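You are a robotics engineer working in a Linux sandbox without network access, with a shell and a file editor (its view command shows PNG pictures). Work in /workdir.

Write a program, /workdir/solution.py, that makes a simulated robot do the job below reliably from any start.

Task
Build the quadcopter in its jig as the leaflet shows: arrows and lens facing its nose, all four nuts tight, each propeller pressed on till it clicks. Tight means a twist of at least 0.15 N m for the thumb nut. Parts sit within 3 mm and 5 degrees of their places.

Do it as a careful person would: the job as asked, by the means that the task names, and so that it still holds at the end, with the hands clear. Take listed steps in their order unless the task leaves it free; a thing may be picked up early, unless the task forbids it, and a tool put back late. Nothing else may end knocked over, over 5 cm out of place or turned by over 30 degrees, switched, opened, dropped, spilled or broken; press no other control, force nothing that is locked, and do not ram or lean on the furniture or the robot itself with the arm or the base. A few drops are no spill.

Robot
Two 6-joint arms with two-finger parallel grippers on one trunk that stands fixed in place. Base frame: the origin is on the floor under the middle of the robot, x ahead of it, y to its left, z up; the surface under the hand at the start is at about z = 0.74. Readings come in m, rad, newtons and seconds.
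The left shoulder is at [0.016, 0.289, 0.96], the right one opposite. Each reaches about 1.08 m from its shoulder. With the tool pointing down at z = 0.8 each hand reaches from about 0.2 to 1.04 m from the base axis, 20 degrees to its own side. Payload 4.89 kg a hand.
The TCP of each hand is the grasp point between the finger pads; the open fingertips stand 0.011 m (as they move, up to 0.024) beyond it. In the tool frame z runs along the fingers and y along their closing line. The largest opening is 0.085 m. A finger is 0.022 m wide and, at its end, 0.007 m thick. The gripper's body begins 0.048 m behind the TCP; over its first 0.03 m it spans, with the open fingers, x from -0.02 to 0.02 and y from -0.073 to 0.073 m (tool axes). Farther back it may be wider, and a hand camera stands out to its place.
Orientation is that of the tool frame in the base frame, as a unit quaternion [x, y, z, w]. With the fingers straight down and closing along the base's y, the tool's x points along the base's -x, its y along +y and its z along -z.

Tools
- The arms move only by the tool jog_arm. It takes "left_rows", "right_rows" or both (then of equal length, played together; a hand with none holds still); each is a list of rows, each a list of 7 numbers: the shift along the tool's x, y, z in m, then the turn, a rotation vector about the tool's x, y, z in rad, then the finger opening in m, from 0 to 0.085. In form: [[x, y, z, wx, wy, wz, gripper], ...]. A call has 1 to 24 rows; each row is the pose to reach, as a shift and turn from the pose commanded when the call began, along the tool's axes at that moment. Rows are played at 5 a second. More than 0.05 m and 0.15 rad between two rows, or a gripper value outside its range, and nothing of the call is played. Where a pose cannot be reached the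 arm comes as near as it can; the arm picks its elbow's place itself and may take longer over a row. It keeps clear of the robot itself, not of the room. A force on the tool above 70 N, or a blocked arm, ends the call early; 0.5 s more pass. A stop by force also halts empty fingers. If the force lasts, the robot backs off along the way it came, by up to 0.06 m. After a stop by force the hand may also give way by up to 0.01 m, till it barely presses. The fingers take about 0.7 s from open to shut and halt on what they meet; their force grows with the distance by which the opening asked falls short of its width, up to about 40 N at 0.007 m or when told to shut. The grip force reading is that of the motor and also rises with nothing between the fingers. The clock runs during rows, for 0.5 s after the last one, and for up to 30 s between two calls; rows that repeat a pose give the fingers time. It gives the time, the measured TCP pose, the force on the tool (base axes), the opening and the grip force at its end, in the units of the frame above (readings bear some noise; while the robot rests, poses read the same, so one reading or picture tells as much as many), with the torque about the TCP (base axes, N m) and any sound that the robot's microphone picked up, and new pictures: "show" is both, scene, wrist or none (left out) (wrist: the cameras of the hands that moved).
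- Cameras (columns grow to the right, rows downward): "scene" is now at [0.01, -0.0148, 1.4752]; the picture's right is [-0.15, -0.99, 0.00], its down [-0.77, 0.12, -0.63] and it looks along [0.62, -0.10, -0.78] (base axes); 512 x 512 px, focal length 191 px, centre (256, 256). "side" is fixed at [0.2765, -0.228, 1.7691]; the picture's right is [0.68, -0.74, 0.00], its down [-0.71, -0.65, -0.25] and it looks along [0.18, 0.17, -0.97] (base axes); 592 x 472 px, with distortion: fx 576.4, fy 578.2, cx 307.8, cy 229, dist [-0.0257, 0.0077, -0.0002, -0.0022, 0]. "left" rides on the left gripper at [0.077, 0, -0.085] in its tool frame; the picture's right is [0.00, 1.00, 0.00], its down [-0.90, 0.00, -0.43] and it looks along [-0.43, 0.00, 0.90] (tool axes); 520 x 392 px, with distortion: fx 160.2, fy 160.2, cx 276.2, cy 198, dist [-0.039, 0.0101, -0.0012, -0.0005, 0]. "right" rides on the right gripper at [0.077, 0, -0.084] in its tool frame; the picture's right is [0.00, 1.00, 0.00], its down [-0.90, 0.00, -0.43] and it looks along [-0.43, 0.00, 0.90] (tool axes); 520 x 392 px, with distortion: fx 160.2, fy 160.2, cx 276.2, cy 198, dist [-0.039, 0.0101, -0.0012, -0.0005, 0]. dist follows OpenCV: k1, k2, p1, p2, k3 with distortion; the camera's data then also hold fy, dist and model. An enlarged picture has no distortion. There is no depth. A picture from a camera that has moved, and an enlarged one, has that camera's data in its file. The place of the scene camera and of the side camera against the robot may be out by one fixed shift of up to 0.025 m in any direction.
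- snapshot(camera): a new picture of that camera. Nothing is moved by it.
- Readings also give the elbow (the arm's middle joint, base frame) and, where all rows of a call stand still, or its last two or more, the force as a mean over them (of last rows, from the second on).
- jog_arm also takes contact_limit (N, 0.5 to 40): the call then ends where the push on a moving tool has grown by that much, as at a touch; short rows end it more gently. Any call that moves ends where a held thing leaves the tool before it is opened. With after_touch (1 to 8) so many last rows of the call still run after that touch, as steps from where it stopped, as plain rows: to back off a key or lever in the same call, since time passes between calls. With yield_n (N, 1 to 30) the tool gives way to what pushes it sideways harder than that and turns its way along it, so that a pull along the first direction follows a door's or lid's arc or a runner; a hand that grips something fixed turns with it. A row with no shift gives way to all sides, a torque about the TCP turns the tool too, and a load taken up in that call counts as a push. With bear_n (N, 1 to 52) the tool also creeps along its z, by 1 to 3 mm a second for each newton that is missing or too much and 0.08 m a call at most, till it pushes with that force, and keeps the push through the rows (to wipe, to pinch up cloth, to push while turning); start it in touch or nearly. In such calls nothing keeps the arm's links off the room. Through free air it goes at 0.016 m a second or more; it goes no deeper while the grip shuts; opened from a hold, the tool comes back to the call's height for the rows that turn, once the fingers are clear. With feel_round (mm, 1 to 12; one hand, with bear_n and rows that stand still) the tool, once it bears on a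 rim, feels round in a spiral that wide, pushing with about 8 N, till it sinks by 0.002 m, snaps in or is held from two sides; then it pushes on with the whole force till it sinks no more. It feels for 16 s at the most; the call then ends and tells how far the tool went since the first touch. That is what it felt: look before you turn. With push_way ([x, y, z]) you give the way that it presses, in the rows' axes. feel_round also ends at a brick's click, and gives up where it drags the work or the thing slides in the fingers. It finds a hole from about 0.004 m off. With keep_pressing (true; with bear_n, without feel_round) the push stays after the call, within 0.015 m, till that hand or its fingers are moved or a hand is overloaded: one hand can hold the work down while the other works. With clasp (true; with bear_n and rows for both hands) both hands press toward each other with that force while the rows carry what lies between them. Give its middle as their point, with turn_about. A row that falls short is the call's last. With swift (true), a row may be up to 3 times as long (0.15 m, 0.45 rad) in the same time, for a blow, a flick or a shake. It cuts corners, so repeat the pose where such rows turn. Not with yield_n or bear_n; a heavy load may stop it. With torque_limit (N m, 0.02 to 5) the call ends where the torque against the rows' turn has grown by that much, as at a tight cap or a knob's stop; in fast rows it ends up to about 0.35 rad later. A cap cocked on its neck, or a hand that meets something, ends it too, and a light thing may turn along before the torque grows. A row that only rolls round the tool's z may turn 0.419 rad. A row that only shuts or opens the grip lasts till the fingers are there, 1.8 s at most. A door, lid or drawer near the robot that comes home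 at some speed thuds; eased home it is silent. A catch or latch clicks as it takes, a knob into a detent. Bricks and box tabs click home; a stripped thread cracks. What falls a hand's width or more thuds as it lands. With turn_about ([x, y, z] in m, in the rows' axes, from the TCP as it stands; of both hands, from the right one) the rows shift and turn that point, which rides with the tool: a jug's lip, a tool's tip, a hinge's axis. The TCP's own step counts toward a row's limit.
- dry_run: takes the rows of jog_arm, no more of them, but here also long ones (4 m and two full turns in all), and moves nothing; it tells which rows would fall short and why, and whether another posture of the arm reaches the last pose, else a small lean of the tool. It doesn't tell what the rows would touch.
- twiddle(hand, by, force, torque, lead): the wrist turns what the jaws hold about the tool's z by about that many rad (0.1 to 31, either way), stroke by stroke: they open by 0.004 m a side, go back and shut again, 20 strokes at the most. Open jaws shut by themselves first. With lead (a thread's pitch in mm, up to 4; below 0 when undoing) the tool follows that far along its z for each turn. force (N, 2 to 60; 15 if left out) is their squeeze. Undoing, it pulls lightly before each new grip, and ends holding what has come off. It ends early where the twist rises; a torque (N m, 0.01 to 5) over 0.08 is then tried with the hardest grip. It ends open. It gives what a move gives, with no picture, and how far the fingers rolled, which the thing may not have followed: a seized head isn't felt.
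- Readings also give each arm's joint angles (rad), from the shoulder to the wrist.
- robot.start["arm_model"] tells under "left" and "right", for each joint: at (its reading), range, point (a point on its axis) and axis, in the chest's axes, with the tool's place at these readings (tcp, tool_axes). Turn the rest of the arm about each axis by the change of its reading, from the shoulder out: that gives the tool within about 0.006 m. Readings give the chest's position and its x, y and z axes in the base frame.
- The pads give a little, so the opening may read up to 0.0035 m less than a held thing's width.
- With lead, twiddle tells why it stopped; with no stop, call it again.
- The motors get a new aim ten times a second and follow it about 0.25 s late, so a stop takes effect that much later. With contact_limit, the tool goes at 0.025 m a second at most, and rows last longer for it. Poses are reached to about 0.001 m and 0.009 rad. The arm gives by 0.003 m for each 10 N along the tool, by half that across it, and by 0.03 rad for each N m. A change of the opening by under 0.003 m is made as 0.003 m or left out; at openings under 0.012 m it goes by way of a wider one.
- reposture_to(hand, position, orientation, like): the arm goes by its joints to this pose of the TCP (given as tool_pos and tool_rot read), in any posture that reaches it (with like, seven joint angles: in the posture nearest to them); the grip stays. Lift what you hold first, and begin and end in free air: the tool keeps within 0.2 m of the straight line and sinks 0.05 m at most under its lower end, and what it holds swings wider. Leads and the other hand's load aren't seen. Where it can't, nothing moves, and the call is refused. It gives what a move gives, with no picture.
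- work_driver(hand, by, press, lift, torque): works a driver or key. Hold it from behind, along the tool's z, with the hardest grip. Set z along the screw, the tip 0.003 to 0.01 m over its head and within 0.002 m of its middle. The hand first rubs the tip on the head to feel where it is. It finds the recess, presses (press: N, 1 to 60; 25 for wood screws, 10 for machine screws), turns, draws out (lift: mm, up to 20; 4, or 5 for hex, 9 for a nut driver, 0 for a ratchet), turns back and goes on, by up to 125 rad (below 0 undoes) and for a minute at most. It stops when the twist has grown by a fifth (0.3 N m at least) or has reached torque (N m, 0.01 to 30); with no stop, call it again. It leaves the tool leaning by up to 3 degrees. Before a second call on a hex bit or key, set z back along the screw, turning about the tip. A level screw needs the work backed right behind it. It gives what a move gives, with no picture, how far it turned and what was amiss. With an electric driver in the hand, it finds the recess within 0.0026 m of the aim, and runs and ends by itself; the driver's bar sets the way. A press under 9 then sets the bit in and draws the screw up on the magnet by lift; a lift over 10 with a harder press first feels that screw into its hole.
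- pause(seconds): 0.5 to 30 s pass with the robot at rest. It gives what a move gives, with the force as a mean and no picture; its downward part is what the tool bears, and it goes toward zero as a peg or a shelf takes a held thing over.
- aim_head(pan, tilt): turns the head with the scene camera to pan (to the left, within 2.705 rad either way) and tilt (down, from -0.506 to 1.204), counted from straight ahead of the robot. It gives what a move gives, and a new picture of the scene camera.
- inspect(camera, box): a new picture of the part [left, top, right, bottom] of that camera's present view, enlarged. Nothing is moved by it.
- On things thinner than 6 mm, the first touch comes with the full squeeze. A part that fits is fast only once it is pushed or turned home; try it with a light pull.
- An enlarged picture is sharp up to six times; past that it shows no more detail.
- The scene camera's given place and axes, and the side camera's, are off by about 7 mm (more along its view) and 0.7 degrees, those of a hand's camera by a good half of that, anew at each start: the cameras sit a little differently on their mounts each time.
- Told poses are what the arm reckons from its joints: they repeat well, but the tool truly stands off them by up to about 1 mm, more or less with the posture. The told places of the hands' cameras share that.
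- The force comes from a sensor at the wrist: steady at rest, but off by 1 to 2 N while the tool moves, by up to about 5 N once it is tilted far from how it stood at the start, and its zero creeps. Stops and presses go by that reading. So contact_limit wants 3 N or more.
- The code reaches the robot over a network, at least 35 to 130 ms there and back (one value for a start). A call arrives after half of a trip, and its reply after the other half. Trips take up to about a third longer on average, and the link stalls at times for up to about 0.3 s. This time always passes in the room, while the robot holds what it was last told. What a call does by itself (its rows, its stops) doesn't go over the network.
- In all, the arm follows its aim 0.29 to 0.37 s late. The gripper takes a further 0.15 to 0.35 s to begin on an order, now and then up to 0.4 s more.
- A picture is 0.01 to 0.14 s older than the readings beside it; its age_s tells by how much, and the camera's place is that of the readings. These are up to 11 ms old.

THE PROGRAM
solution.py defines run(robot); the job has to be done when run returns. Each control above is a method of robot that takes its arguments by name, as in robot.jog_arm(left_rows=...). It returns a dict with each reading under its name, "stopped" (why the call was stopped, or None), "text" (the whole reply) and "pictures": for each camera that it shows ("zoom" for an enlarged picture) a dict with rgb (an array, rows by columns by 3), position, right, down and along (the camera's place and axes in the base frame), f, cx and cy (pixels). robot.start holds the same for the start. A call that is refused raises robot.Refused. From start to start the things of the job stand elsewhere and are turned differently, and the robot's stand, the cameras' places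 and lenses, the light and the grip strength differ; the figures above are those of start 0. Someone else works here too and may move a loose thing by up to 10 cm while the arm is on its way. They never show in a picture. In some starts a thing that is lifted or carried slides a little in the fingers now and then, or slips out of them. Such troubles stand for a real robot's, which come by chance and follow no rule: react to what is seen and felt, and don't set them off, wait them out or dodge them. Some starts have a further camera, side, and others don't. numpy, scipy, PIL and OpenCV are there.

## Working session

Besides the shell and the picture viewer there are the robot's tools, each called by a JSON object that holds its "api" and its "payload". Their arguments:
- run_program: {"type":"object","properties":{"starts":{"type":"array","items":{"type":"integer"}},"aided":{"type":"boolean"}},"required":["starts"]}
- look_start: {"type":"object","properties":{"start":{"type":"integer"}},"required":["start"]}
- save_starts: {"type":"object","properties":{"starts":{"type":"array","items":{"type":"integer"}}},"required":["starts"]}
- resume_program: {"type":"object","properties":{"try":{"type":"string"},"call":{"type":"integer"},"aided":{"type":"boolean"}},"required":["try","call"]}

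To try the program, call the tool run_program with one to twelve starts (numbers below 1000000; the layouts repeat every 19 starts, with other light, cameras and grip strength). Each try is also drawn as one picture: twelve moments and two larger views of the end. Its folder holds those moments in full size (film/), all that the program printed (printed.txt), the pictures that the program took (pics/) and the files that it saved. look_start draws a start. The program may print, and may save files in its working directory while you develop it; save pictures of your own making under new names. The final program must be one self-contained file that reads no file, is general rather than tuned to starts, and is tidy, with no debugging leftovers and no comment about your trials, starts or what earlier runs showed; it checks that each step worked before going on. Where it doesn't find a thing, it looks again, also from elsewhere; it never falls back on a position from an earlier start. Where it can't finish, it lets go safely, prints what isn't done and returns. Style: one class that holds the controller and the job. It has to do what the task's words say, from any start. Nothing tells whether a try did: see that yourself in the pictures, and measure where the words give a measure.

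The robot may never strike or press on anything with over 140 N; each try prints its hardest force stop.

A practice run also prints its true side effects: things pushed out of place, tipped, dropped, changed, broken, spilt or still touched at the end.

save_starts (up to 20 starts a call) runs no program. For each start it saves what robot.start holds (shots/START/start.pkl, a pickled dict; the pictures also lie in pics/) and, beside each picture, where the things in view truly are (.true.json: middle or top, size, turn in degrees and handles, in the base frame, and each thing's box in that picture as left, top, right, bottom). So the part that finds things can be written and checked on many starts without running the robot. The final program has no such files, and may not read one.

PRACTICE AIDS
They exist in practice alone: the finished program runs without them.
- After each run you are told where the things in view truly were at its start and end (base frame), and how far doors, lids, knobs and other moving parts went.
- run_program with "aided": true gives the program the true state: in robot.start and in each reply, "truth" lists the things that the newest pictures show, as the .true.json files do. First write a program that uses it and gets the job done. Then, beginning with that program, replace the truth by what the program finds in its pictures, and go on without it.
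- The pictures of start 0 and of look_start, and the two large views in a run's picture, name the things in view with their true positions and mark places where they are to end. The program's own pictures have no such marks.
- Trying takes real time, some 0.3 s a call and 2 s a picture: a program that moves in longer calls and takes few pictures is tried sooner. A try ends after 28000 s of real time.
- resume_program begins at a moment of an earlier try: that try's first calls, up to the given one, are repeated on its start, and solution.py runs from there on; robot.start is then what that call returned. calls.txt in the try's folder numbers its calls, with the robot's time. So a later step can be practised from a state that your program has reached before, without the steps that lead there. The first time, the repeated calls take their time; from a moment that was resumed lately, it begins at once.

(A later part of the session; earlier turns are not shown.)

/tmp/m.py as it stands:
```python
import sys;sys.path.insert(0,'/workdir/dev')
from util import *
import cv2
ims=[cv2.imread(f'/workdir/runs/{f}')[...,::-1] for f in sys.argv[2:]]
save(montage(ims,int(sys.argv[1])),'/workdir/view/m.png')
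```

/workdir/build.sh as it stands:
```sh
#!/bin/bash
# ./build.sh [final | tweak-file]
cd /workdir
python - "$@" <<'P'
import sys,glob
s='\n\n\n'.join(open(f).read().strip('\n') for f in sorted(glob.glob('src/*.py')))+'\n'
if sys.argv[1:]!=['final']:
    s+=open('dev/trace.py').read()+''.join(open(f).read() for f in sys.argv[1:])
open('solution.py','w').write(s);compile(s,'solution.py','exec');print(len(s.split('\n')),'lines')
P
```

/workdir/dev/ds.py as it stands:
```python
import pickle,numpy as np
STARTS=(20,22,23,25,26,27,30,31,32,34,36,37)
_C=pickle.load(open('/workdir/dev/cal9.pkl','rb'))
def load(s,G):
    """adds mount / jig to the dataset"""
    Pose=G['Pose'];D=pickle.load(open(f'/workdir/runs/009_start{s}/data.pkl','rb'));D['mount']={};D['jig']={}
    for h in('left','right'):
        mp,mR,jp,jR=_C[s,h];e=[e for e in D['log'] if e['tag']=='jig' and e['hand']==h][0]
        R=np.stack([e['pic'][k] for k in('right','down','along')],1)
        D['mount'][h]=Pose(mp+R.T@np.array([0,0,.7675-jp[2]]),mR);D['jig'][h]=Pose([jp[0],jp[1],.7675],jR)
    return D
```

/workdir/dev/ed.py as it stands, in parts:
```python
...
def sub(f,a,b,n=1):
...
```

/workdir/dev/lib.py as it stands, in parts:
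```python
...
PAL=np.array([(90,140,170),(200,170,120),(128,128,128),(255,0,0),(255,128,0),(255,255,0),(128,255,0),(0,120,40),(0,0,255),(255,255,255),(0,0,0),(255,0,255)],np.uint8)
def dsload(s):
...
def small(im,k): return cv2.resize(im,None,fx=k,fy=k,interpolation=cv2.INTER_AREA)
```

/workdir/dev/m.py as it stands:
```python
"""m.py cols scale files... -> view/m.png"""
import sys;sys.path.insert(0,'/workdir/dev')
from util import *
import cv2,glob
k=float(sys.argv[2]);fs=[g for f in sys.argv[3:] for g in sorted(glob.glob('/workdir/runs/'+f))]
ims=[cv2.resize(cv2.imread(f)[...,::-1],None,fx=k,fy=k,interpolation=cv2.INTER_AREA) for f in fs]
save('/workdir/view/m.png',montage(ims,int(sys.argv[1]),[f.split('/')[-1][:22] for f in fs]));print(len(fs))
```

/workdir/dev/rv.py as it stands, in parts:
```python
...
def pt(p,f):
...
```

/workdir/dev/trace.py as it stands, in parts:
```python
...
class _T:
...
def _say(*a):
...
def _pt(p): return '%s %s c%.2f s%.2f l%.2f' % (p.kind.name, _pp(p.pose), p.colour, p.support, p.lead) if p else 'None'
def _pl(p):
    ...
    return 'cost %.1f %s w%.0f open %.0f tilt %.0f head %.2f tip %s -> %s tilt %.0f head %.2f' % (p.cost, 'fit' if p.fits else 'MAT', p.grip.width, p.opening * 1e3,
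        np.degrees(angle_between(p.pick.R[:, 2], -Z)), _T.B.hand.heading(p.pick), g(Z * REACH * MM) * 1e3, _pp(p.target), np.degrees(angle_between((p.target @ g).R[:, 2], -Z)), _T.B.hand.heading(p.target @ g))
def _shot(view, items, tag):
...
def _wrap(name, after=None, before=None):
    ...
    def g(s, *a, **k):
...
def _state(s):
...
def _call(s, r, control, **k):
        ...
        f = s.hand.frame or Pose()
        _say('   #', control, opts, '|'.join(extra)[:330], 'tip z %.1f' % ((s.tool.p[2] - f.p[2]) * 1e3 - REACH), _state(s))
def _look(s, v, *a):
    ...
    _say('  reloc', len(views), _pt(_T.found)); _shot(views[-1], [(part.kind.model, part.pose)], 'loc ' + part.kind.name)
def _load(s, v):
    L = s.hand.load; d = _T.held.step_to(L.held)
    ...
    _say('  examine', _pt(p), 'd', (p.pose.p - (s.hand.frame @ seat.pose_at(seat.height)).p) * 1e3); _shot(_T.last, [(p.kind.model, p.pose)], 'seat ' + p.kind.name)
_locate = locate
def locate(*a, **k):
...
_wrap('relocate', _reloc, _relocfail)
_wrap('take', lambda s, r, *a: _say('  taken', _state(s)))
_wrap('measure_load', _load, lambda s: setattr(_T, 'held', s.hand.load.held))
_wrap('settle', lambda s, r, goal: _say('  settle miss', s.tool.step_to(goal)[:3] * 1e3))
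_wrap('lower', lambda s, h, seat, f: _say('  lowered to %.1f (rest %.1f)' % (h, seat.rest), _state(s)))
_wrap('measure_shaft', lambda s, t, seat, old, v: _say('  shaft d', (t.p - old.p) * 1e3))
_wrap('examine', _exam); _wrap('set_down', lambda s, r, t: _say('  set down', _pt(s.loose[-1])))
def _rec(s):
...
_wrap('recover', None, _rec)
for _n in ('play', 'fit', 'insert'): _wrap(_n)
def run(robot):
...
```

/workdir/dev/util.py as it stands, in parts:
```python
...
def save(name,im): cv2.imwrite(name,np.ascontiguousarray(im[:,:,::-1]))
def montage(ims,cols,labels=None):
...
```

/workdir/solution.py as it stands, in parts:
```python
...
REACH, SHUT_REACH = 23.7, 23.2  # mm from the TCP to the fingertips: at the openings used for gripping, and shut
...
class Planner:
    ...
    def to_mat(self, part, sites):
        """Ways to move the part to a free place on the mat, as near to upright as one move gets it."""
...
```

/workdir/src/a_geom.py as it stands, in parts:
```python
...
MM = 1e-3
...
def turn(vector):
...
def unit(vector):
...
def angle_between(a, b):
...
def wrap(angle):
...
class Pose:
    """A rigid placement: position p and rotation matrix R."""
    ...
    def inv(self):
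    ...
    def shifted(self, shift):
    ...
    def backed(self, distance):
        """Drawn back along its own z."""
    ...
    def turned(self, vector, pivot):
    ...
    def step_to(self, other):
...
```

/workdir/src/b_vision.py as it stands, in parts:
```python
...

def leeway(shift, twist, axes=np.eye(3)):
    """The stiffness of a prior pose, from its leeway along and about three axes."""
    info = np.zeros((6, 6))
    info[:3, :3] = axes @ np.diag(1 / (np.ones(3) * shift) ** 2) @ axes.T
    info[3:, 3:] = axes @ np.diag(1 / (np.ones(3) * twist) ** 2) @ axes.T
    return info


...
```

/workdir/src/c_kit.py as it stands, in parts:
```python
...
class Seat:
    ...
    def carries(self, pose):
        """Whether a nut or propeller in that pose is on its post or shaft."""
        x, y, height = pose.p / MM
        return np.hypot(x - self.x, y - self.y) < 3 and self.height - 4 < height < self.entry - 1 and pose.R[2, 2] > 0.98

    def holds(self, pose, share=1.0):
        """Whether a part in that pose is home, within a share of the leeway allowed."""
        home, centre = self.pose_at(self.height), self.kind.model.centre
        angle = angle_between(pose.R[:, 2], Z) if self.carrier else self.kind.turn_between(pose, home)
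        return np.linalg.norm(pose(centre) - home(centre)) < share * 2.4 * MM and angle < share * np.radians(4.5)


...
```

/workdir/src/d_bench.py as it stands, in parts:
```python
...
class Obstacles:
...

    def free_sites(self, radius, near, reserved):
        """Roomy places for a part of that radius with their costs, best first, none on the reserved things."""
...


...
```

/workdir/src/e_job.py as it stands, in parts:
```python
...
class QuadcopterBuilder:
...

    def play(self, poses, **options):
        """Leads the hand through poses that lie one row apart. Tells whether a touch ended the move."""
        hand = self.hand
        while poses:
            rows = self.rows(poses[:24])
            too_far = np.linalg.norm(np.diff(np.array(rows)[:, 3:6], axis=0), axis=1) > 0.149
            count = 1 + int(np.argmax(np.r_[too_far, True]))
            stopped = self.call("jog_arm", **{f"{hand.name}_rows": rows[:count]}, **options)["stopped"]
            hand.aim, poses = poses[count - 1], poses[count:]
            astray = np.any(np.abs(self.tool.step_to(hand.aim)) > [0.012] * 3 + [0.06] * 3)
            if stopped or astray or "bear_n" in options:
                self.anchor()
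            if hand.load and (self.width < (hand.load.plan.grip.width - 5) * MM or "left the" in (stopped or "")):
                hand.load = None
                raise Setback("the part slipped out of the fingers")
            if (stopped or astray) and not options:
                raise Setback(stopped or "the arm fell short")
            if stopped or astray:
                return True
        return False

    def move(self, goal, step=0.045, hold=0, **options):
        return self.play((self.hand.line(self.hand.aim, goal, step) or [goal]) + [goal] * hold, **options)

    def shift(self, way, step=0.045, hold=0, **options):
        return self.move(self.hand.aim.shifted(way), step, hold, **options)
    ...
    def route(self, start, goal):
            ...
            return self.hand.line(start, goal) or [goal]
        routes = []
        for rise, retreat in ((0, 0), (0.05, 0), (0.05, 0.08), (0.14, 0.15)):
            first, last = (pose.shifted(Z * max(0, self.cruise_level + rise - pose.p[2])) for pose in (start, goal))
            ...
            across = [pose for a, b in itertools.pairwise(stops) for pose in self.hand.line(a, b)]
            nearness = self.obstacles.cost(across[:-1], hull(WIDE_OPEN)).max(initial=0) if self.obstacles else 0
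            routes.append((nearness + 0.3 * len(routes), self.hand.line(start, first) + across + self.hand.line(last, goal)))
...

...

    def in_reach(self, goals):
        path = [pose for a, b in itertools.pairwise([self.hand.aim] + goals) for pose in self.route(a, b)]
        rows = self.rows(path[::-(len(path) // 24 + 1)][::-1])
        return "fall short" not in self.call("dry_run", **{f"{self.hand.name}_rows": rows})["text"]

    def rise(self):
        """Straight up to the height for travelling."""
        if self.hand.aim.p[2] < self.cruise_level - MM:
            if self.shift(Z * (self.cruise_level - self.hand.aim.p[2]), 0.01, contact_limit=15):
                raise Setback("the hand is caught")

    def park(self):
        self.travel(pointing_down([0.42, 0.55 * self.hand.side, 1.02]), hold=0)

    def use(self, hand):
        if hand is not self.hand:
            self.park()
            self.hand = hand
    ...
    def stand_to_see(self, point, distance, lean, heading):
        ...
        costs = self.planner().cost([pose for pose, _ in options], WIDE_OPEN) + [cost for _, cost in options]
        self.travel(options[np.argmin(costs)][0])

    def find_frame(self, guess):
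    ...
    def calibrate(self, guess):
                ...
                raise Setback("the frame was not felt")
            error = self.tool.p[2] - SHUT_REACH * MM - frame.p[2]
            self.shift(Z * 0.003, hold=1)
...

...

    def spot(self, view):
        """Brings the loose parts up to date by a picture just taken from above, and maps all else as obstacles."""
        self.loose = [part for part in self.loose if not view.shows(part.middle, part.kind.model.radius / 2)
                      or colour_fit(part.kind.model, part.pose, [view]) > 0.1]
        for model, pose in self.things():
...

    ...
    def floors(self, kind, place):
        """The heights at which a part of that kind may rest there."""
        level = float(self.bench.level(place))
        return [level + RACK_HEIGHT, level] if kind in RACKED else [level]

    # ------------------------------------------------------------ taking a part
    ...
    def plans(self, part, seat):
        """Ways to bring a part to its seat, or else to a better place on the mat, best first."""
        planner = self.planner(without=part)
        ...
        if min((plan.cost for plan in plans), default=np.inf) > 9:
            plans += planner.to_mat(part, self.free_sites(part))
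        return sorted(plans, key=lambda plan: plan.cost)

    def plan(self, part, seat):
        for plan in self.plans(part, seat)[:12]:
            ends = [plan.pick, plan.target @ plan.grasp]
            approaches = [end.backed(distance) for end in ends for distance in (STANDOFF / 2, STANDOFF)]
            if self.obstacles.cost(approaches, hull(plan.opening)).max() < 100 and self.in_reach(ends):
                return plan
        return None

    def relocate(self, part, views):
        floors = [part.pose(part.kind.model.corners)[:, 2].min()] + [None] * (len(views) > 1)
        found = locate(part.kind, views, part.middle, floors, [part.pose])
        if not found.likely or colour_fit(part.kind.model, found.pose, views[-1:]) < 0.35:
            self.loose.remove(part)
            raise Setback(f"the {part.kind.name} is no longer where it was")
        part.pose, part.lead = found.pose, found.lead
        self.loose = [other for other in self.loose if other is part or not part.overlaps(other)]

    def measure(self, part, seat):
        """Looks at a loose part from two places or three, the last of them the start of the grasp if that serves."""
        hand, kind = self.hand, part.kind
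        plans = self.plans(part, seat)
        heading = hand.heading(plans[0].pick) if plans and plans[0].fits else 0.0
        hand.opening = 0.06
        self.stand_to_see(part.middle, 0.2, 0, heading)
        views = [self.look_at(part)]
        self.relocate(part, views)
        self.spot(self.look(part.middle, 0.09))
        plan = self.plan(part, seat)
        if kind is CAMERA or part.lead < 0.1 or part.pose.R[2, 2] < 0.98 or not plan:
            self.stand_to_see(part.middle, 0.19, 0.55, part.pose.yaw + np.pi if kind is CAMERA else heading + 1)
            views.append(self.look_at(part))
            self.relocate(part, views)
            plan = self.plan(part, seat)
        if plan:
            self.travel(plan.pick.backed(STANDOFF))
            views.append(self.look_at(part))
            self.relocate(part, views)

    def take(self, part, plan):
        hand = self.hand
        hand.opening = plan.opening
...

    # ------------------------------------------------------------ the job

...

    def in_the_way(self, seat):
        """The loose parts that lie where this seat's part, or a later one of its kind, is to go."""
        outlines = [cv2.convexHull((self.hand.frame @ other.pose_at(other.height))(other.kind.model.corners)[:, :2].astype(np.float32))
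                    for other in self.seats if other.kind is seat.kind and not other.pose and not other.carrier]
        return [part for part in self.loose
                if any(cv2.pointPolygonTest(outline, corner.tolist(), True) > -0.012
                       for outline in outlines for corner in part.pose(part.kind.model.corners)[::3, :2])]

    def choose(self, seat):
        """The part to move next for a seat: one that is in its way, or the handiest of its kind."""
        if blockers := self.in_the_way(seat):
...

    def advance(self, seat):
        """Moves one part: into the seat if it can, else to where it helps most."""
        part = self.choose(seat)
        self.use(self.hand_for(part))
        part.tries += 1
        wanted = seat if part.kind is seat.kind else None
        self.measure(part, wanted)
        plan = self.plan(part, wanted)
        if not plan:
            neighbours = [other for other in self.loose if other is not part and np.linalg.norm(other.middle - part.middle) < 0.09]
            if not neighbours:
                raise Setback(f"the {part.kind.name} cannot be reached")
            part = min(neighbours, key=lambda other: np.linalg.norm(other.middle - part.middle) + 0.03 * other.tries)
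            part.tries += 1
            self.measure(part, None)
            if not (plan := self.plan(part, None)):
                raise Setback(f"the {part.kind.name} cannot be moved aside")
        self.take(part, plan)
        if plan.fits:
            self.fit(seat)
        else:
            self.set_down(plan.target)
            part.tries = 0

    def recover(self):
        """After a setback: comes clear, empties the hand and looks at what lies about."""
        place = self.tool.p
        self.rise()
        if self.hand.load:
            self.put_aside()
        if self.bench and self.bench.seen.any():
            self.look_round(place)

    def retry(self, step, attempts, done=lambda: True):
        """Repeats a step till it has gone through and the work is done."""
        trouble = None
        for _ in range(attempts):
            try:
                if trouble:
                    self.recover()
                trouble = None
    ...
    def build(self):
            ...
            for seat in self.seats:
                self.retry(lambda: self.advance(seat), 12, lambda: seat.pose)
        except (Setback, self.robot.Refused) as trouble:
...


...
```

View /workdir/view/m.png

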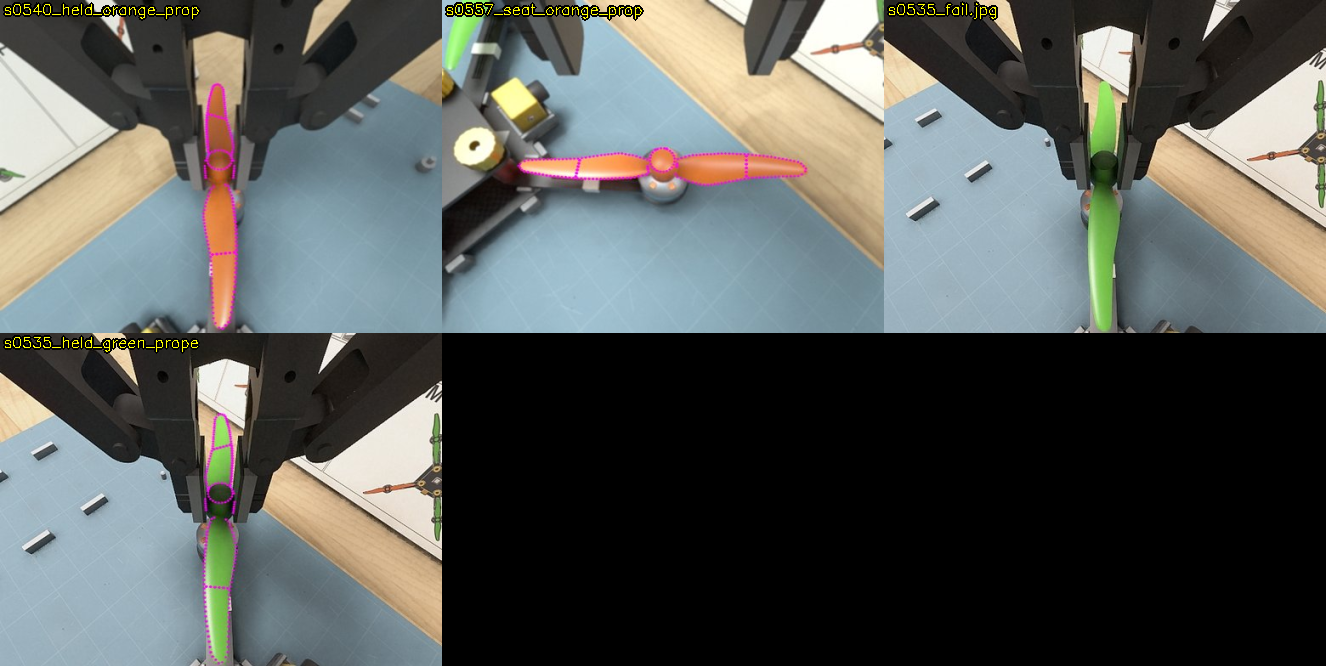

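```bash
cd /workdir && cat > /tmp/e1.py <<'P'
import sys;sys.path.insert(0,'dev')
from ed import *
import re
def cut(f,start,end,new):
    s=open(f).read();a=s.index(start);b=s.index(end,a);open(f,'w').write(s[:a]+new+s[b:])

sub(V,'''def leeway(shift, twist, axes=np.eye(3)):
    """The stiffness of a prior pose, from its leeway along and about three axes."""
    info = np.zeros((6, 6))
    info[:3, :3] = axes @ np.diag(1 / (np.ones(3) * shift) ** 2) @ axes.T
    info[3:, 3:] = axes @ np.diag(1 / (np.ones(3) * twist) ** 2) @ axes.T
    return info
''','''def leeway(shift, twist, axes=np.eye(3), pivot=np.zeros(3)):
    """The stiffness of a prior pose, from its leeway along and about three axes through a pivot."""
    moves = np.block([[axes.T, axes.T @ np.cross(pivot, np.eye(3))], [np.zeros((3, 3)), axes.T]])
    return moves.T @ np.diag(1 / np.r_[np.ones(3) * shift, np.ones(3) * twist] ** 2) @ moves
''')

sub(K,'''        """Whether a nut or propeller in that pose is on its post or shaft."""
        x, y, height = pose.p / MM
        return np.hypot(x - self.x, y - self.y) < 3 and self.height - 4 < height < self.entry - 1 and pose.R[2, 2] > 0.98
''','''        """Whether a nut or propeller in that pose is on its post or shaft."""
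        x, y, height = pose.p / MM
        return (self.rest > self.height and np.hypot(x - self.x, y - self.y) < 3
                and self.height - 4 < height < self.entry - 1 and pose.R[2, 2] > 0.98)
''')
sub(K,'''        """Whether a part in that pose is home, within a share of the leeway allowed."""
        home, centre = self.pose_at(self.height), self.kind.model.centre
        angle = angle_between(pose.R[:, 2], Z) if self.carrier else self.kind.turn_between(pose, home)
        return np.linalg.norm(pose(centre) - home(centre)) < share * 2.4 * MM and angle < share * np.radians(4.5)
''','''        """Whether a part in that pose is home and fast, within a share of the leeway allowed."""
        if self.rest > self.height and not self.fast:
            return False
        if self.carrier:
            return self.carries(pose)
        home, centre = self.pose_at(self.height), self.kind.model.centre
        return (np.linalg.norm(pose(centre) - home(centre)) < share * 2.6 * MM
                and self.kind.turn_between(pose, home) < share * np.radians(4.5))
''')

sub(B,'''    def free_sites(self, radius''','''    def dropped(self, model, pose):
        """Where a thing first meets something if it falls straight down."""
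        points = pose(model.points)
        cells = self.bench.cells(points)
        return pose.shifted(Z * np.max(self.maps[cells[:, 0], cells[:, 1], 0] - points[:, 2]))

    def free_sites(self, radius''')

cut(J,'    def play(self','    def move(self','''    def play(self, poses, **options):
        """Leads the hand through poses that lie one row apart. Tells whether a touch ended the move."""
        hand = self.hand
        while poses:
            rows = self.rows(poses[:24])
            too_far = np.linalg.norm(np.diff(np.array(rows)[:, 3:6], axis=0), axis=1) > 0.149
            count = 1 + int(np.argmax(np.r_[too_far, True]))
            reply = self.call("jog_arm", **{f"{hand.name}_rows": rows[:count]}, **options)
            stopped, short = reply["stopped"], "out of reach" in reply["text"]
            at_rest = count > 1 and poses[count - 1] is poses[count - 2]
            hand.aim, poses = poses[count - 1], poses[count:]
            astray = np.abs(self.tool.step_to(hand.aim)) > np.repeat([0.004, 0.03] if at_rest else [0.012, 0.06], 3)
            if stopped or short or astray.any() or "bear_n" in options:
                self.anchor()
            if hand.load and (self.width < (hand.load.plan.grip.width - 5) * MM or "left the" in (stopped or "")):
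                part = self.unload()
                part.pose, part.colour, part.support = self.obstacles.dropped(part.kind.model, part.pose), 0.0, 0.0
                raise Setback(f"the {part.kind.name} slipped out of the fingers")
            if short or (stopped and not options):
                raise Setback(stopped or "the arm fell short")
            if stopped:
                return True
        return False

''')
sub(J,'''        routes = []
        for rise, retreat''','''        routes, body = [], hull(WIDE_OPEN)
        if load := self.hand.load:
            body = np.concatenate([body, load.held(load.part.kind.model.corners).astype(np.float32)])
        for rise, retreat''')
sub(J,"self.obstacles.cost(across[:-1], hull(WIDE_OPEN))","self.obstacles.cost(across[:-1], body)")
cut(J,'    def in_reach(self','    def park(self','''    def in_reach(self, goals):
        """Whether the arm can travel to one, two, three or four poses in turn."""
        legs = [self.route(a, b) for a, b in itertools.pairwise([self.hand.aim] + goals)]
        path = [pose for leg in legs for pose in leg[::-(len(leg) * len(legs) // 24 + 1)][::-1]]
        try:
            return "fall short" not in self.call("dry_run", **{f"{self.hand.name}_rows": self.rows(path)})["text"]
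        except self.robot.Refused:
            return False

    def rise(self):
        """Straight up to the height for travelling. A part that holds the hand back is left where it is."""
        while (way := self.cruise_level - self.hand.aim.p[2]) > MM and self.shift(Z * way, 0.01, contact_limit=15):
            if not self.hand.load:
                raise Setback("the hand is caught")
            self.let_go()

''')
sub(J,'''        self.travel(options[np.argmin(costs)][0])
''','''        for k in np.argsort(costs)[:12]:
            if self.in_reach([options[k][0]]):
                return self.travel(options[k][0])
        raise Setback("there is no place to look from")
''')
sub(J,"self.tool.p[2] - SHUT_REACH * MM - frame.p[2]","self.tool.p[2] - reach(0) * MM - frame.p[2]")
sub(J,'''        level = float(self.bench.level(place))
        return [level + RACK_HEIGHT, level] if kind in RACKED else [level]
''','''        level, frame = self.bench.level(place), self.hand.frame
        floors = [level + RACK_HEIGHT, level] if kind in RACKED else [level]
        if np.abs(place - frame.p)[:2].max() < 0.06:
            floors += list(frame.p[2] + np.array([3, 18, 34]) * MM)
        return floors
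''')
sub(J,'''        """Ways to bring a part to its seat, or else to a better place on the mat, best first."""''','''        """Ways to bring a part to its seat, or else to a better place on the bench, best first."""''')
sub(J,"planner.to_mat(part","planner.to_bench(part")

cut(J,'    def plan(self, part, seat)','    # ------------------------------------------------------------ the job','''    def plan(self, part, seat):
        """The best of them that the arm can follow."""
        for plan in self.plans(part, seat)[:24]:
            pick, place = plan.pick, plan.target @ plan.grasp
            approaches = [end.backed(distance) for end in (pick, place) for distance in (STANDOFF / 2, STANDOFF)]
            if (self.obstacles.cost(approaches, hull(plan.opening)).max() < 100
                    and self.in_reach([pick.backed(STANDOFF), pick, place, place.backed(STANDOFF)])):
                return plan
        return None

    def relocate(self, part, views):
        kind = part.kind
        lowest = part.pose(kind.model.corners)[:, 2].min()
        for floors in ([lowest] + [None] * (len(views) > 1), self.floors(kind, part.middle)):
            found = locate(kind, views, part.middle, floors, [part.pose])
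            if found.likely and colour_fit(kind.model, found.pose, views[-1:]) > 0.35:
                part.pose, part.colour, part.support, part.lead = found.pose, found.colour, found.support, found.lead
                self.loose = [other for other in self.loose if other is part or not part.overlaps(other)]
                return
        self.loose.remove(part)
        raise Setback(f"the {kind.name} is no longer where it was")

    def measure(self, part, seat):
        """Looks at a loose part from above, from the side if it leaves a doubt, and from the start of the grasp."""
        hand, kind = self.hand, part.kind
        plans = self.plans(part, seat)
        heading = hand.heading(plans[0].pick) if plans and plans[0].fits else 0.0
        hand.opening = 0.06
        self.stand_to_see(part.middle, 0.2, 0, heading)
        views = [self.look_at(part)]
        self.relocate(part, views)
        self.spot(self.look(part.middle, 0.09), keep=part)
        plan = self.plan(part, seat)
        doubtful = kind is CAMERA or part.pose.R[2, 2] < 0.98 or not plan
        for side in (0, 1.2):
            if doubtful or part.lead < 0.1:
                self.stand_to_see(part.middle, 0.19, 0.55, side + (part.pose.yaw + np.pi if kind is CAMERA else heading + 1))
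                views.append(self.look_at(part))
                self.relocate(part, views)
                plan, doubtful = self.plan(part, seat), False
        if plan:
            self.travel(plan.pick.backed(STANDOFF))
            views.append(self.look_at(part))
            self.relocate(part, views)

    def grip(self, part, plan):
        hand = self.hand
        hand.opening = plan.opening
        self.travel(plan.pick.backed(STANDOFF), hold=3)
        if self.move(plan.pick.backed(3 * MM), 0.005, contact_limit=6):
            self.move(plan.pick.backed(STANDOFF), 0.01)
            raise Setback(f"the fingers met something beside the {part.kind.name}")
        self.settle(plan.pick.backed(3 * MM))
        self.move(hand.aim.backed(-3 * MM), MM, contact_limit=5)
        self.set_fingers((plan.grip.width - 8) * MM)
        self.loose.remove(part)
        hand.load = Load(part, plan, Pose(self.tool.inv()(plan.pick.p) * [1, 0, 1]) @ plan.grasp.inv())
        if not (-3.6 < self.width / MM - plan.grip.width < 1.6 and self.measure_load(lifted=False)):
            self.let_go()
            raise Setback(f"the {part.kind.name} was not gripped squarely")

    def measure_load(self, lifted=True):
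        """Finds from a picture how the part lies in the fingers. Tells whether the picture bears that out.

        Just gripped, its height is known and its place is sought. Once lifted, it can only slide down or tip.
        """
        load, tool = self.hand.load, self.tool
        model, expected = load.part.kind.model, tool @ load.held
        view = self.look(expected(model.centre), max(0.025, model.radius + 0.008))
        across, pivot = tool.R[:, 1], tool(Z * 0.018)
        down = unit(across * across[2] - Z)
        axes = np.stack([np.cross(across, down), across, down], 1)
        if lifted:
            room = [0.15 * MM, 0.4 * MM, 2 * MM]
            guesses = [(drop * MM, pitch, 0.1 if pitch else 0.015) for drop in (0, 3, 6) for pitch in (0, -0.1, 0.1)]
        else:
            room = [1.5 * MM, MM, 0.05 * MM]
            guesses = [(0, 0, 0.01 if np.abs(expected.R[2]).max() > 0.999 else 0.05)]
        fits = []
        for drop, pitch, play in guesses:
            start = expected.turned(pitch * across, pivot).shifted(drop * down)
            pose, support = fit_edges(model, start, [view], (1.5, 1, 0.6, 0.4, 0.3),
                                      leeway(room, [0.002, play, 0.02], axes, pivot + drop * down - start.p))
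            fits.append((support - 0.05 * bool(pitch) - 5 * drop, pose))
        pose = max(fits, key=lambda fit: fit[0])[1]
        load.held = tool.inv() @ pose
        return colour_fit(model, pose, [view]) > 0.3

    def unload(self):
        """Counts the held part as loose again, where it now is."""
        load, self.hand.load = self.hand.load, None
        load.part.pose = self.tool @ load.held
        self.loose.append(load.part)
        return load.part

    def let_go(self):
        opening = max(self.hand.load.plan.opening, self.width + 0.005)
        self.unload()
        self.set_fingers(opening)
        self.move(self.hand.aim.backed(STANDOFF), 0.012, hold=1)

    def set_down(self, target):
        """Stands the held part on the bench."""
        load = self.hand.load
        place = target @ load.held.inv()
        self.travel(place.shifted(Z * 0.03))
        self.move(place.shifted(Z * 0.012), 0.005, contact_limit=5)
        self.shift(-Z * 0.015, 1.5 * MM, contact_limit=4)
        self.let_go()

    def put_aside(self):
        """Sets the held part down on a free place, either way up that the hand has held it."""
        load, planner = self.hand.load, self.planner()
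        part, grasp, sites = load.part, load.held.inv(), self.free_sites(load.part)
        options = [planner.set_down(part.kind, grasp, load.plan.opening, pose.R[2], drop, some, self.hand.heading(self.hand.aim))
                   for pose in (load.plan.target, part.pose) for some in (sites[::2], sites[1::2]) for drop in (0, 0.006, 0.012)]
        for cost, target in sorted(options, key=lambda option: option[0]):
            if target and self.in_reach([target @ grasp]):
                return self.set_down(target)
        raise Setback(f"there is no room for the {part.kind.name}")

    # ------------------------------------------------------------ fitting a part

    def load_height(self):
        """How far over the frame the held part is, in mm."""
        return (self.hand.frame.inv() @ self.tool @ self.hand.load.held).p[2] / MM

    def lower(self, seat):
        """Lowers the held part till it bears, slowly where it may meet something. Returns its height."""
        height = top = self.load_height()
        poses = []
        while height > seat.rest - 2:
            height -= 1.5 if min(abs(height - seat.entry - 1), abs(height - seat.rest)) < 5 else 4
            poses.append(self.hand.aim.shifted(Z * (height - top) * MM))
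        self.play(poses, contact_limit=7)
        return self.load_height()

    def insert(self, seat):
        """Brings the held part down onto its posts, pins, shaft or cradle."""
        load = self.hand.load

        def hover():
            return Pose(self.hand.frame(seat.pose_at(HOVER).p), load.plan.target.R) @ load.held.inv()

        if seat.carrier:
            self.travel(hover() @ Pose([-0.008, 0.026, -0.008]))
            self.measure_shaft(seat)
            self.move(hover().backed(0.008))
        self.travel(hover())
        for spiral in (2, 3, 4):
            if not self.measure_load():
                raise Setback(f"the {seat.name} has turned in the fingers")
            self.settle(hover())
            if self.lower(seat) > seat.rest + 2:
                self.play([self.hand.aim] * 2, bear_n=9, feel_round=spiral)
                self.lower(seat)
            if self.load_height() < max(seat.rest + 2, (seat.rest + seat.entry) / 2):
                return
            self.shift(Z * (HOVER - self.load_height()) * MM, 0.006, hold=1)
        raise Setback(f"the {seat.name} does not go in")

    def measure_shaft(self, seat):
        """Moves a propeller's seat to where a picture shows its motor."""
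        frame, motor = self.hand.frame, np.array([MOTOR, 0, 20]) * MM
        view = self.look((frame @ seat.carrier.pose)(motor), 0.03)
        view.blockers.append((seat.kind.model, self.tool @ self.hand.load.held))
        arm, support = fit_edges(ARM.model, frame @ seat.carrier.pose, [view], (2, 1.5, 1, 0.6, 0.4),
                                 leeway([MM, MM, 0.05 * MM], [0.0005, 0.0005, 0.02]))
        if support > 0.2:
            seat.x, seat.y, _ = (frame.inv() @ arm)(motor) / MM

    def screw_down(self):
        """Turns the held nut till it is tight. Tells whether it came tight."""
        hand = self.hand
        self.unload()
        for _ in range(6):
            stopped = self.call("twiddle", hand=hand.name, by=31, force=20, torque=NUT_TORQUE, lead=NUT_PITCH)["stopped"]
            hand.aim, hand.opening = self.tool, self.width
            if stopped:
                break
        self.move(hand.aim.backed(STANDOFF), 0.012, hold=1)
        return "torque asked for" in (stopped or "")

    def press_home(self, seat):
        """Pushes on a propeller's hub with the shut fingers. Tells whether it clicked."""
        hand, clicks = self.hand, self.clicks
        over = pointing_down(hand.frame(seat.pose_at(seat.height + 26 + reach(0)).p), hand.heading(hand.aim))
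        self.travel(over.backed(0.02))
        self.set_fingers(0)
        self.settle(over)
        if self.shift(-Z * 0.014, 1.5 * MM, contact_limit=5):
            for force in (15, 25, 35):
                self.play([hand.aim] * 6, bear_n=force)
                if self.clicks > clicks:
                    break
        self.move(over.backed(0.03), 0.01, hold=2)
        self.set_fingers(0.04)
        return self.clicks > clicks

    def fasten(self, seat, part):
        """Leaves a part in its seat, screwed or pressed home if it needs that, and checks it by a picture."""
        if seat.kind is NUT:
            seat.fast = self.screw_down()
        elif self.hand.load:
            self.let_go()
        if seat.carrier:
            seat.fast |= self.press_home(seat)
        model, part.pose = part.kind.model, upright(self.hand.frame(seat.pose_at(seat.height).p), part.pose.yaw)
        views = [self.look_at(part)]
        part.pose, part.support = fit_edges(model, part.pose, views, (2, 1.5, 1, 0.6, 0.4),
                                            leeway([2 * MM, 2 * MM, 0.02 * MM], [0.0005, 0.0005, 0.05]))
        part.colour = colour_fit(model, part.pose, views)
        self.accept(seat, part, 0.6)

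    def accept(self, seat, part, share):
        """Counts a part as fitted if it was measured to be home."""
        pose = self.hand.frame.inv() @ part.pose
        if part.likely and seat.holds(pose, share):
            self.loose.remove(part)
            seat.pose = pose
        return seat.pose is not None

''')

cut(J,'    def in_the_way(self','    def choose(self','''    def in_the_way(self, seat):
        """The loose parts that lie where this seat's part, or a later one of its kind, is to go."""
        frame = self.hand.frame
        outlines = [cv2.convexHull((frame @ other.pose_at(0))(other.kind.model.corners)[:, :2].astype(np.float32))
                    for other in self.seats if other.kind is seat.kind and not other.pose]
        return [part for part in self.loose
                if any(z > frame.p[2] + (seat.height - 20) * MM and cv2.pointPolygonTest(outline, (x, y), True) > -0.012
                       for outline in outlines for x, y, z in part.pose(part.kind.model.corners)[::3].tolist())]

''')
cut(J,'    def advance(self','    def recover(self','''    def advance(self, seat):
        """Moves one part: into the seat if it can, else to where it helps most."""
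        part = self.choose(seat)
        self.use(self.hand_for(part))
        part.tries += 1
        wanted = seat if part.kind is seat.kind else None
        self.measure(part, wanted)
        if wanted and self.accept(seat, part, 1.0):
            return
        plan = self.plan(part, wanted)
        if wanted and seat.carries(self.hand.frame.inv() @ part.pose) and plan and plan.fits:
            if seat.kind is NUT:
                self.grip(part, plan)
            return self.fasten(seat, part)
        if not plan:
            part, plan = self.make_room(part)
        self.grip(part, plan)
        if self.shift(Z * 0.025, 0.005, contact_limit=15):
            raise Setback(f"the {part.kind.name} is caught")
        if plan.fits:
            seat.fast = False
            self.insert(seat)
            self.fasten(seat, part)
        else:
            self.set_down(plan.target)
            part.tries = 0

    def make_room(self, part):
        """The neighbour to move, and how, for a part that the fingers cannot get at."""
        def distance(other):
            return np.linalg.norm(other.middle - part.middle)

        neighbours = [other for other in self.loose if other is not part and distance(other) < 0.09]
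        if neighbours:
            neighbour = min(neighbours, key=lambda other: distance(other) + 0.03 * other.tries)
            neighbour.tries += 1
            self.measure(neighbour, None)
            if plan := self.plan(neighbour, None):
                return neighbour, plan
        raise Setback(f"the {part.kind.name} cannot be reached")

''')
sub(J,'''    def spot(self, view):
        """Brings the loose parts up to date by a picture just taken from above, and maps all else as obstacles."""
        self.loose = [part for part in self.loose if not view.shows(part.middle, part.kind.model.radius / 2)
''','''    def spot(self, view, keep=None):
        """Brings the loose parts up to date by a picture just taken from above, and maps all else as obstacles."""
        self.loose = [part for part in self.loose if part is keep or not view.shows(part.middle, part.kind.model.radius / 2)
''')
sub(J,"self.advance(seat), 12,","self.advance(seat), 20,")

# trace
sub(T,"g(Z * REACH * MM) * 1e3","g(Z * reach(p.grip.width) * MM) * 1e3")
sub(T,"* 1e3 - REACH)","* 1e3 - reach(s.width * 1e3))")
cut(T,'def _load(s, v)','_locate = locate','''def _load(s, ok, lifted=True):
    L = s.hand.load; v = _T.last; d = _T.held.step_to(L.held)
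    _say('  inhand' if lifted else '  gripped', 'd', d[:3] * 1e3, np.degrees(d[3:]), 'own c%.2f s%.2f' % (colour_fit(L.part.kind.model, s.tool @ L.held, [v]),
         fit_edges(L.part.kind.model, s.tool @ L.held, [v], (.4,), leeway(1e-5, 1e-5))[1]), '' if lifted else _state(s))
    _shot(v, [(L.part.kind.model, s.tool @ L.held)], ('held ' if lifted else 'grip ') + L.part.kind.name)
def _exam(s, ok, seat, p, share):
    if share < 1 or ok: _say('  examine', 'OK' if ok else 'DOUBT', _pt(p), 'd', (p.pose.p - (s.hand.frame @ seat.pose_at(seat.height)).p) * 1e3)
    if share < 1: _shot(_T.last, [(p.kind.model, p.pose)], 'seat ' + p.kind.name)
def _shaft(s, r, seat):
    arm = seat.carrier.pose; d = np.r_[seat.x, seat.y, 0] * MM - arm(X * MOTOR * MM)
    _say('  shaft', '%.1f %.1f' % (seat.x, seat.y), 'moved', d[:2] * 1e3); _shot(_T.last, [(ARM.model, s.hand.frame @ arm.shifted(d * [1, 1, 0]))], 'shaft')
''')
sub(T,"_wrap('take', lambda s, r, *a: _say('  taken', _state(s)))\n","")
sub(T,"lambda s: setattr(_T, 'held', s.hand.load.held))","lambda s, **k: setattr(_T, 'held', s.hand.load.held))")
sub(T,"lambda s, h, seat, f:","lambda s, h, seat:")
sub(T,"_wrap('measure_shaft', lambda s, t, seat, old, v: _say('  shaft d', (t.p - old.p) * 1e3))","_wrap('measure_shaft', _shaft)")
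sub(T,"_wrap('examine', _exam)","_wrap('accept', _exam)")
sub(T,"('play', 'fit', 'insert')","('play', 'grip', 'fasten', 'insert', 'make_room', 'stand_to_see', 'put_aside', 'rise')")
P
python /tmp/e1.py && ./build.sh && cat dev/ed.py | head -20
```

```text
1973 lines
J='/workdir/src/e_job.py';K='/workdir/src/c_kit.py';B='/workdir/src/d_bench.py';V='/workdir/src/b_vision.py';G='/workdir/src/a_geom.py';T='/workdir/dev/trace.py'
def sub(f,a,b,n=1):
    s=open(f).read(); assert s.count(a)>=1,(f,a); assert n==0 or s.count(a)==1,('ambiguous',a); open(f,'w').write(s.replace(a,b))
```

```bash
cd /workdir && cat dev/t_loc.py; cat dev/t_plan.py; grep -n "c27[0-9]\|c28[0-3]" runs/011_start39/log.txt | cut -c1-200 | head
```

```text
from lib import *
K={'motor arm':ARM,'spacer sleeve':SLEEVE,'speed controller':ESC,'flight controller':CONTROLLER,'flight camera':CAMERA,'top plate':PLATE,'thumb nut':NUT,'push-on propeller':ORANGE_PROPELLER}
from multiprocessing import Pool
def det(p):
    best=max(e[0] for e in p.found)
    oth=[e[0] for e in p.found if (angle_between(e[3].R[:,2],p.pose.R[:,2])>.6 and not(p.kind is SLEEVE and angle_between(e[3].R[:,2],p.pose.R[:,2])>2.5)) or (p.kind.symmetry==1 and np.linalg.norm(p.pose.step_to(e[3])[3:])>.6)]
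    return p.colour,p.support,[best,max(oth+[0])]
def one(s):
    cv2.setNumThreads(1)
    D=dsload(s);L=D['log'];out=[];rng=np.random.default_rng(s)
    for a,b in zip(L,L[1:]):
        if not a['tag'].startswith('A '): continue
        t=a['truth'];k=K[t['name']];A,B=D['view'](a),D['view'](b);c=np.array(t['centre'])
        J=D['J'];on=abs(c[0]-J[0]+.01)<.15 and abs(c[1]-J[1])<.34
        t0=time.time();pa=locate(k,[A],c+np.r_[rng.normal(0,.002,2),0],.754 if on else .74);t1=time.time()
        p=locate(k,[A,B],pa.middle);t2=time.time()
        tilt=lambda q:np.degrees(angle_between(q.pose.R[:,2],Z))
        dy=np.degrees(wrap((p.pose.yaw-np.radians(t['yaw']+(0 if k in(ARM,ORANGE_PROPELLER) else 90)))*k.symmetry))/max(1,k.symmetry) if t['tilt']<45 else 0
        tt=min(t['tilt'],180-t['tilt']) if k is SLEEVE else t['tilt']
        out.append(dict(s=s,k=k.name,tt=tt,ta=tilt(pa),tb=tilt(p),d=(p.middle-c)*1e3,dy=dy,qa=det(pa),q=det(p),t=(t1-t0,t2-t1),im=np.hstack([small(overlay(v,[(k.model,p.pose)]),.45) for v in(A,B)])))
    return out
R=sum(Pool(2).map(one,ds.STARTS),[])
bad=[]
for k in K.values():
    r=[x for x in R if x['k']==k.name];d=np.array([x['d'] for x in r])
    print(k.name,len(r),'d',np.median(d,0),d.std(0),'colour',np.percentile([x['q'][0] for x in r],[0,50]),'sup',np.percentile([x['q'][1] for x in r],[0,50]),'A',np.percentile([x['qa'][0] for x in r],[0,50]),np.percentile([x['qa'][1] for x in r],[0,50]),'t',np.mean([x['t'] for x in r],0))
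    for x in r:
        if abs(x['tt']-x['tb'])>3 or abs(x['dy'])>3 or np.abs(x['d']-np.median(d,0)).max()>2.5 or (len(x['q'][2])>1 and x['q'][2][0]-x['q'][2][1]<.07):
            print('    ',x['s'],'tilt',x['tt'],'%.0f %.0f'%(x['ta'],x['tb']),x['d'],'dy %.1f'%x['dy'],np.array(x['q'][:2]),np.array(x['q'][2]));bad.append(x)
save('/workdir/view/m.png',montage([x['im'] for x in bad[:24]],4,[f"{x['s']} {x['k']}" for x in bad[:24]]))
from lib import *
frame=upright([.51,-.07,.7675]);bench=Bench(frame);bench.seen[:]=True
st=pickle.load(open('/workdir/shots/0/start.pkl','rb'))
def mkhand(name,side):
    lens=View(st['pictures'][name]);tool=Pose(st[name+'_tool_pos'],Rotation.from_quat(st[name+'_tool_rot']).as_matrix())
    h=Hand(name,side,np.array(st['arm_model'][name]['point'][0]),lens,tool.inv()@lens.told,tool,.085);h.frame=frame;return h
hand=mkhand('left',1)
def rest(kind,up,xy,yaw,level=bench.mat_level):
    r=Pose(R=turn(swing(up,Z)));r.p=-np.r_[r(kind.model.centre)[:2],r(kind.model.corners)[:,2].min()]
    return upright([*(frame.p[:2]+np.array(xy)*MM),level],yaw)@r
def show(p,kind): return 'cost %.1f w%.0f pick tilt %.0f head %.2f tip %s -> up %s tilt %.0f head %.2f'%(p.cost,p.grip.width,np.degrees(angle_between(p.pick.R[:,2],-Z)),hand.heading(p.pick),p.grasp(Z*reach(p.grip.width)*MM)*1e3,(p.target.R[2].round(1),'gap %.1f'%(1e3*(p.target(kind.model.corners)[:,2].min()-bench.level(p.target(kind.model.centre))))),np.degrees(angle_between((p.target@p.grasp).R[:,2],-Z)),hand.heading(p.target@p.grasp))
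if __name__=='__main__':
  O=Obstacles(bench,[(FRAME.model,frame)]);P=Planner(O,hand)
  for kind,up in [(SLEEVE,X),(NUT,X),(NUT,-Z),(CAMERA,X),(CAMERA,-X),(CAMERA,Y),(CAMERA,-Z),(ESC,-Z),(ARM,Y),(ARM,-Z),(PLATE,-Z),(GREEN_PROPELLER,-Z),(GREEN_PROPELLER,Z),(GREEN_PROPELLER,Y),(ESC,unit(np.array([.96,0,.27]))),(PLATE,Z),(ARM,Z)]:
    for yaw in (.3,3.4):
        part=Part(kind,rest(kind,up,[0,230],yaw));t=time.time()
        pl=sorted(P.to_bench(part,O.free_sites(kind.model.radius,part.middle,[])),key=lambda p:p.cost)
        print(kind.name,up,'%.1f'%yaw,len(pl),show(pl[0],kind) if pl else None,'%.1fs'%(time.time()-t))
152: 382.9 c272    examine flight controller [-0.2 0.5 8.7] tilt 0.0 yaw 0.0 c0.83 s0.61 l1.00 d [-0.2  0.5  0. ]
153: 382.9 c272  == camera
154: 382.9 c272    chose right camera [213.4 78.2 -26.1] tilt 0.0 yaw 31.7 c0.91 s0.32 l0.14
155: 386.3 c274    reloc 1 camera [214.8 78.3 -27.6] tilt 0.0 yaw 32.3 c0.87 s0.46 l0.05
156: 386.3 c276    identify [198.5 176.3  -5.5] no: thumb nut [213.2 183.1 -16.0] tilt 90.0 yaw -79.8 c-0.78 s0.10 l0.00
157: 386.3 c277    plan cost 16.2 MAT w24 open 33 tilt 25 head 0.56 tip [5.2 0.  6.6] -> [20.2 -119.7 -13.8] tilt 0.0 yaw 22.7 tilt 25 head 0.39
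158: 390.1 c279    reloc 2 camera [215.2 78.2 -28.6] tilt 0.0 yaw 32.2 c0.91 s0.47 l0.03
159: 390.1 c280    plan cost 17.2 MAT w24 open 33 tilt 20 head 0.56 tip [ 1.2  0.  15.6] -> [20.2 -119.7 -13.8] tilt 0.0 yaw 22.7 tilt 20 head 0.39
160: 395.4 c282    reloc 3 camera [215.0 78.3 -28.0] tilt 0.1 yaw 32.4 c0.81 s0.47 l0.10
161: 395.4 c283    plan cost 16.2 MAT w24 open 33 tilt 25 head 0.56 tip [5.2 0.  6.6] -> [20.2 -119.7 -13.8] tilt 0.0 yaw 22.7 tilt 25 head 0.39
```

```bash
cd /workdir && cat > dev/t_loc.py <<'P'
from lib import *
K={'motor arm':ARM,'spacer sleeve':SLEEVE,'speed controller':ESC,'flight controller':CONTROLLER,'flight camera':CAMERA,'top plate':PLATE,'thumb nut':NUT,'push-on propeller':ORANGE_PROPELLER}
from multiprocessing import Pool
def one(s):
    cv2.setNumThreads(1)
    D=dsload(s);L=D['log'];out=[];rng=np.random.default_rng(s)
    for a,b in zip(L,L[1:]):
        if not a['tag'].startswith('A '): continue
        t=a['truth'];k=K[t['name']];A,B=D['view'](a),D['view'](b);c=np.array(t['centre'])
        J=D['J'];on=abs(c[0]-J[0]+.01)<.15 and abs(c[1]-J[1])<.34;lv=.754 if on else .74
        t0=time.time();pa=locate(k,[A],c+np.r_[rng.normal(0,.002,2),0],[lv+RACK_HEIGHT,lv] if k in RACKED else [lv]);t1=time.time()
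        p=locate(k,[A,B],pa.middle,[pa.pose(k.model.corners)[:,2].min(),None],[pa.pose]);t2=time.time()
        tilt=lambda q:np.degrees(angle_between(q.pose.R[:,2],Z))
        dy=np.degrees(wrap((p.pose.yaw-np.radians(t['yaw']+(0 if k in(ARM,ORANGE_PROPELLER) else 90)))*k.symmetry))/max(1,k.symmetry) if t['tilt']<45 else 0
        tt=min(t['tilt'],180-t['tilt']) if k is SLEEVE else t['tilt']
        out.append(dict(s=s,k=k.name,tt=tt,ta=tilt(pa),tb=tilt(p),d=(p.middle-c)*1e3,dy=dy,qa=(pa.colour,pa.support,pa.lead),q=(p.colour,p.support,p.lead),t=(t1-t0,t2-t1)))
    return out
R=sum(Pool(2).map(one,ds.STARTS),[])
for k in K.values():
    r=[x for x in R if x['k']==k.name];d=np.array([x['d'] for x in r])
    print(k.name,len(r),'d',np.median(d,0),d.std(0),'min q',np.min([x['q'] for x in r],0),'A',np.min([x['qa'] for x in r],0),'t',np.mean([x['t'] for x in r],0))
    for x in r:
        if abs(x['tt']-x['tb'])>3 or abs(x['tt']-x['ta'])>25 or abs(x['dy'])>3 or np.abs(x['d']-np.median(d,0)).max()>2.5 or x['q'][2]<.07:
            print('    ',x['s'],'tilt',x['tt'],'%.0f %.0f'%(x['ta'],x['tb']),x['d'],'dy %.1f'%x['dy'],np.array(x['qa']),np.array(x['q']))
P
cd dev && time python t_loc.py; cat > /tmp/t1.py <<'P'
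import sys;sys.path.insert(0,'/workdir/dev')
from rv import *
V=load('011_start39');vs=[V[n] for n in (274,279,282)];f=vs[0].frame
p=Part(CAMERA,f@upright(np.array([213.4,78.2,-27.5])*MM,np.radians(31.7)))
for n in (1,2,3):
    p=locate(CAMERA,vs[:n],p.middle,[p.pose(CAMERA.model.corners)[:,2].min()]+[None]*(n>1),[p.pose]);print(pt(p,f))
P
python /tmp/t1.py
```

```text
motor arm 12 d [-0.03 -0.54  0.56] [0.59 0.37 0.28] min q [0.84 0.52 0.23] A [0.97 0.43 0.28] t [0.61 1.32]
sleeve 48 d [-0.12  0.07 -0.14] [0.6  0.51 0.49] min q [0.86 0.47 1.55] A [0.89 0.34 0.52] t [0.27 1.12]
speed controller 12 d [0.11 0.07 0.47] [0.47 0.5  0.38] min q [0.9  0.59 0.13] A [0.88 0.64 0.12] t [0.61 1.92]
flight controller 12 d [0.11 0.09 0.58] [0.44 0.66 0.73] min q [0.83 0.53 0.11] A [0.85 0.55 0.06] t [0.51 1.75]
     32 tilt 32 31 31 [0.53 1.35 1.3 ] dy -9.5 [0.87 0.63 0.14] [0.83 0.53 0.11]
camera 12 d [-0.12 -0.08 -0.25] [0.54 0.54 0.36] min q [0.96 0.44 0.01] A [0.99 0.36 0.03] t [0.46 1.6 ]
     23 tilt 0 0 0 [-0.49  0.12 -0.48] dy 0.0 [1.34 0.58 0.03] [1.24 0.61 0.01]
     25 tilt 0 0 0 [ 0.26 -0.   -0.03] dy 0.8 [1.54 0.36 0.09] [1.37 0.54 0.07]
     37 tilt 49 106 133 [-0.1  -0.78 -0.62] dy 0.0 [0.99 0.62 0.04] [0.96 0.58 0.17]
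top plate 12 d [0.11 0.02 0.72] [0.43 0.55 0.25] min q [1.01 0.62 1.77] A [1.05 0.68 2.02] t [0.6  1.42]
thumb nut 24 d [-0.01 -0.04 -0.04] [0.5  0.44 0.46] min q [0.8  0.61 0.04] A [0.73 0.67 0.11] t [0.35 1.41]
     27 tilt 180 0 180 [-0.21  0.29  0.24] dy 0.0 [1.   0.69 0.11] [0.96 0.61 0.04]
orange propeller 12 d [ 0.13 -0.02  0.36] [0.48 0.5  0.51] min q [0.67 0.43 0.37] A [0.71 0.38 0.44] t [0.65 1.43]
camera [220.61  65.94 -10.96] tilt 94.3 yaw 4.9 c1.32 s0.31 l0.05
camera [211.15  79.51  -0.62] tilt 145.9 yaw 22.3 c1.25 s0.32 l0.08
camera [211.21  76.23  -2.83] tilt 128.3 yaw 31.6 c0.99 s0.35 l0.07
real	2m14.572s
user	4m19.984s
sys	0m4.352s
```

```bash
cd /workdir && cat > /tmp/t1.py <<'P'
import sys;sys.path.insert(0,'/workdir/dev')
from rv import *
V=load('011_start39');vs=[V[n] for n in (274,279,282)];f=vs[0].frame
D=dsload(37);L=D['log']
for a,b in zip(L,L[1:]):
    if a['tag'].startswith('A ') and a['truth']['name']=='flight camera': vs+=[D['view'](a),D['view'](b)];print(a['truth'])
ims=[(255*(v.rgb/255.)**.8).astype(np.uint8)[::-1,::-1] for v in vs]+[PAL[v.colours][::-1,::-1] for v in vs]
save('/workdir/view/m.png',montage([small(i,.55) for i in ims],5))
P
python /tmp/t1.py
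```

```text
{'name': 'flight camera', 'centre': [0.637, -0.027, 0.752], 'size': [0.024, 0.027, 0.026], 'yaw': -135.0, 'tilt': 49, 'foot_top_z': [0.733, 0.771]}
```

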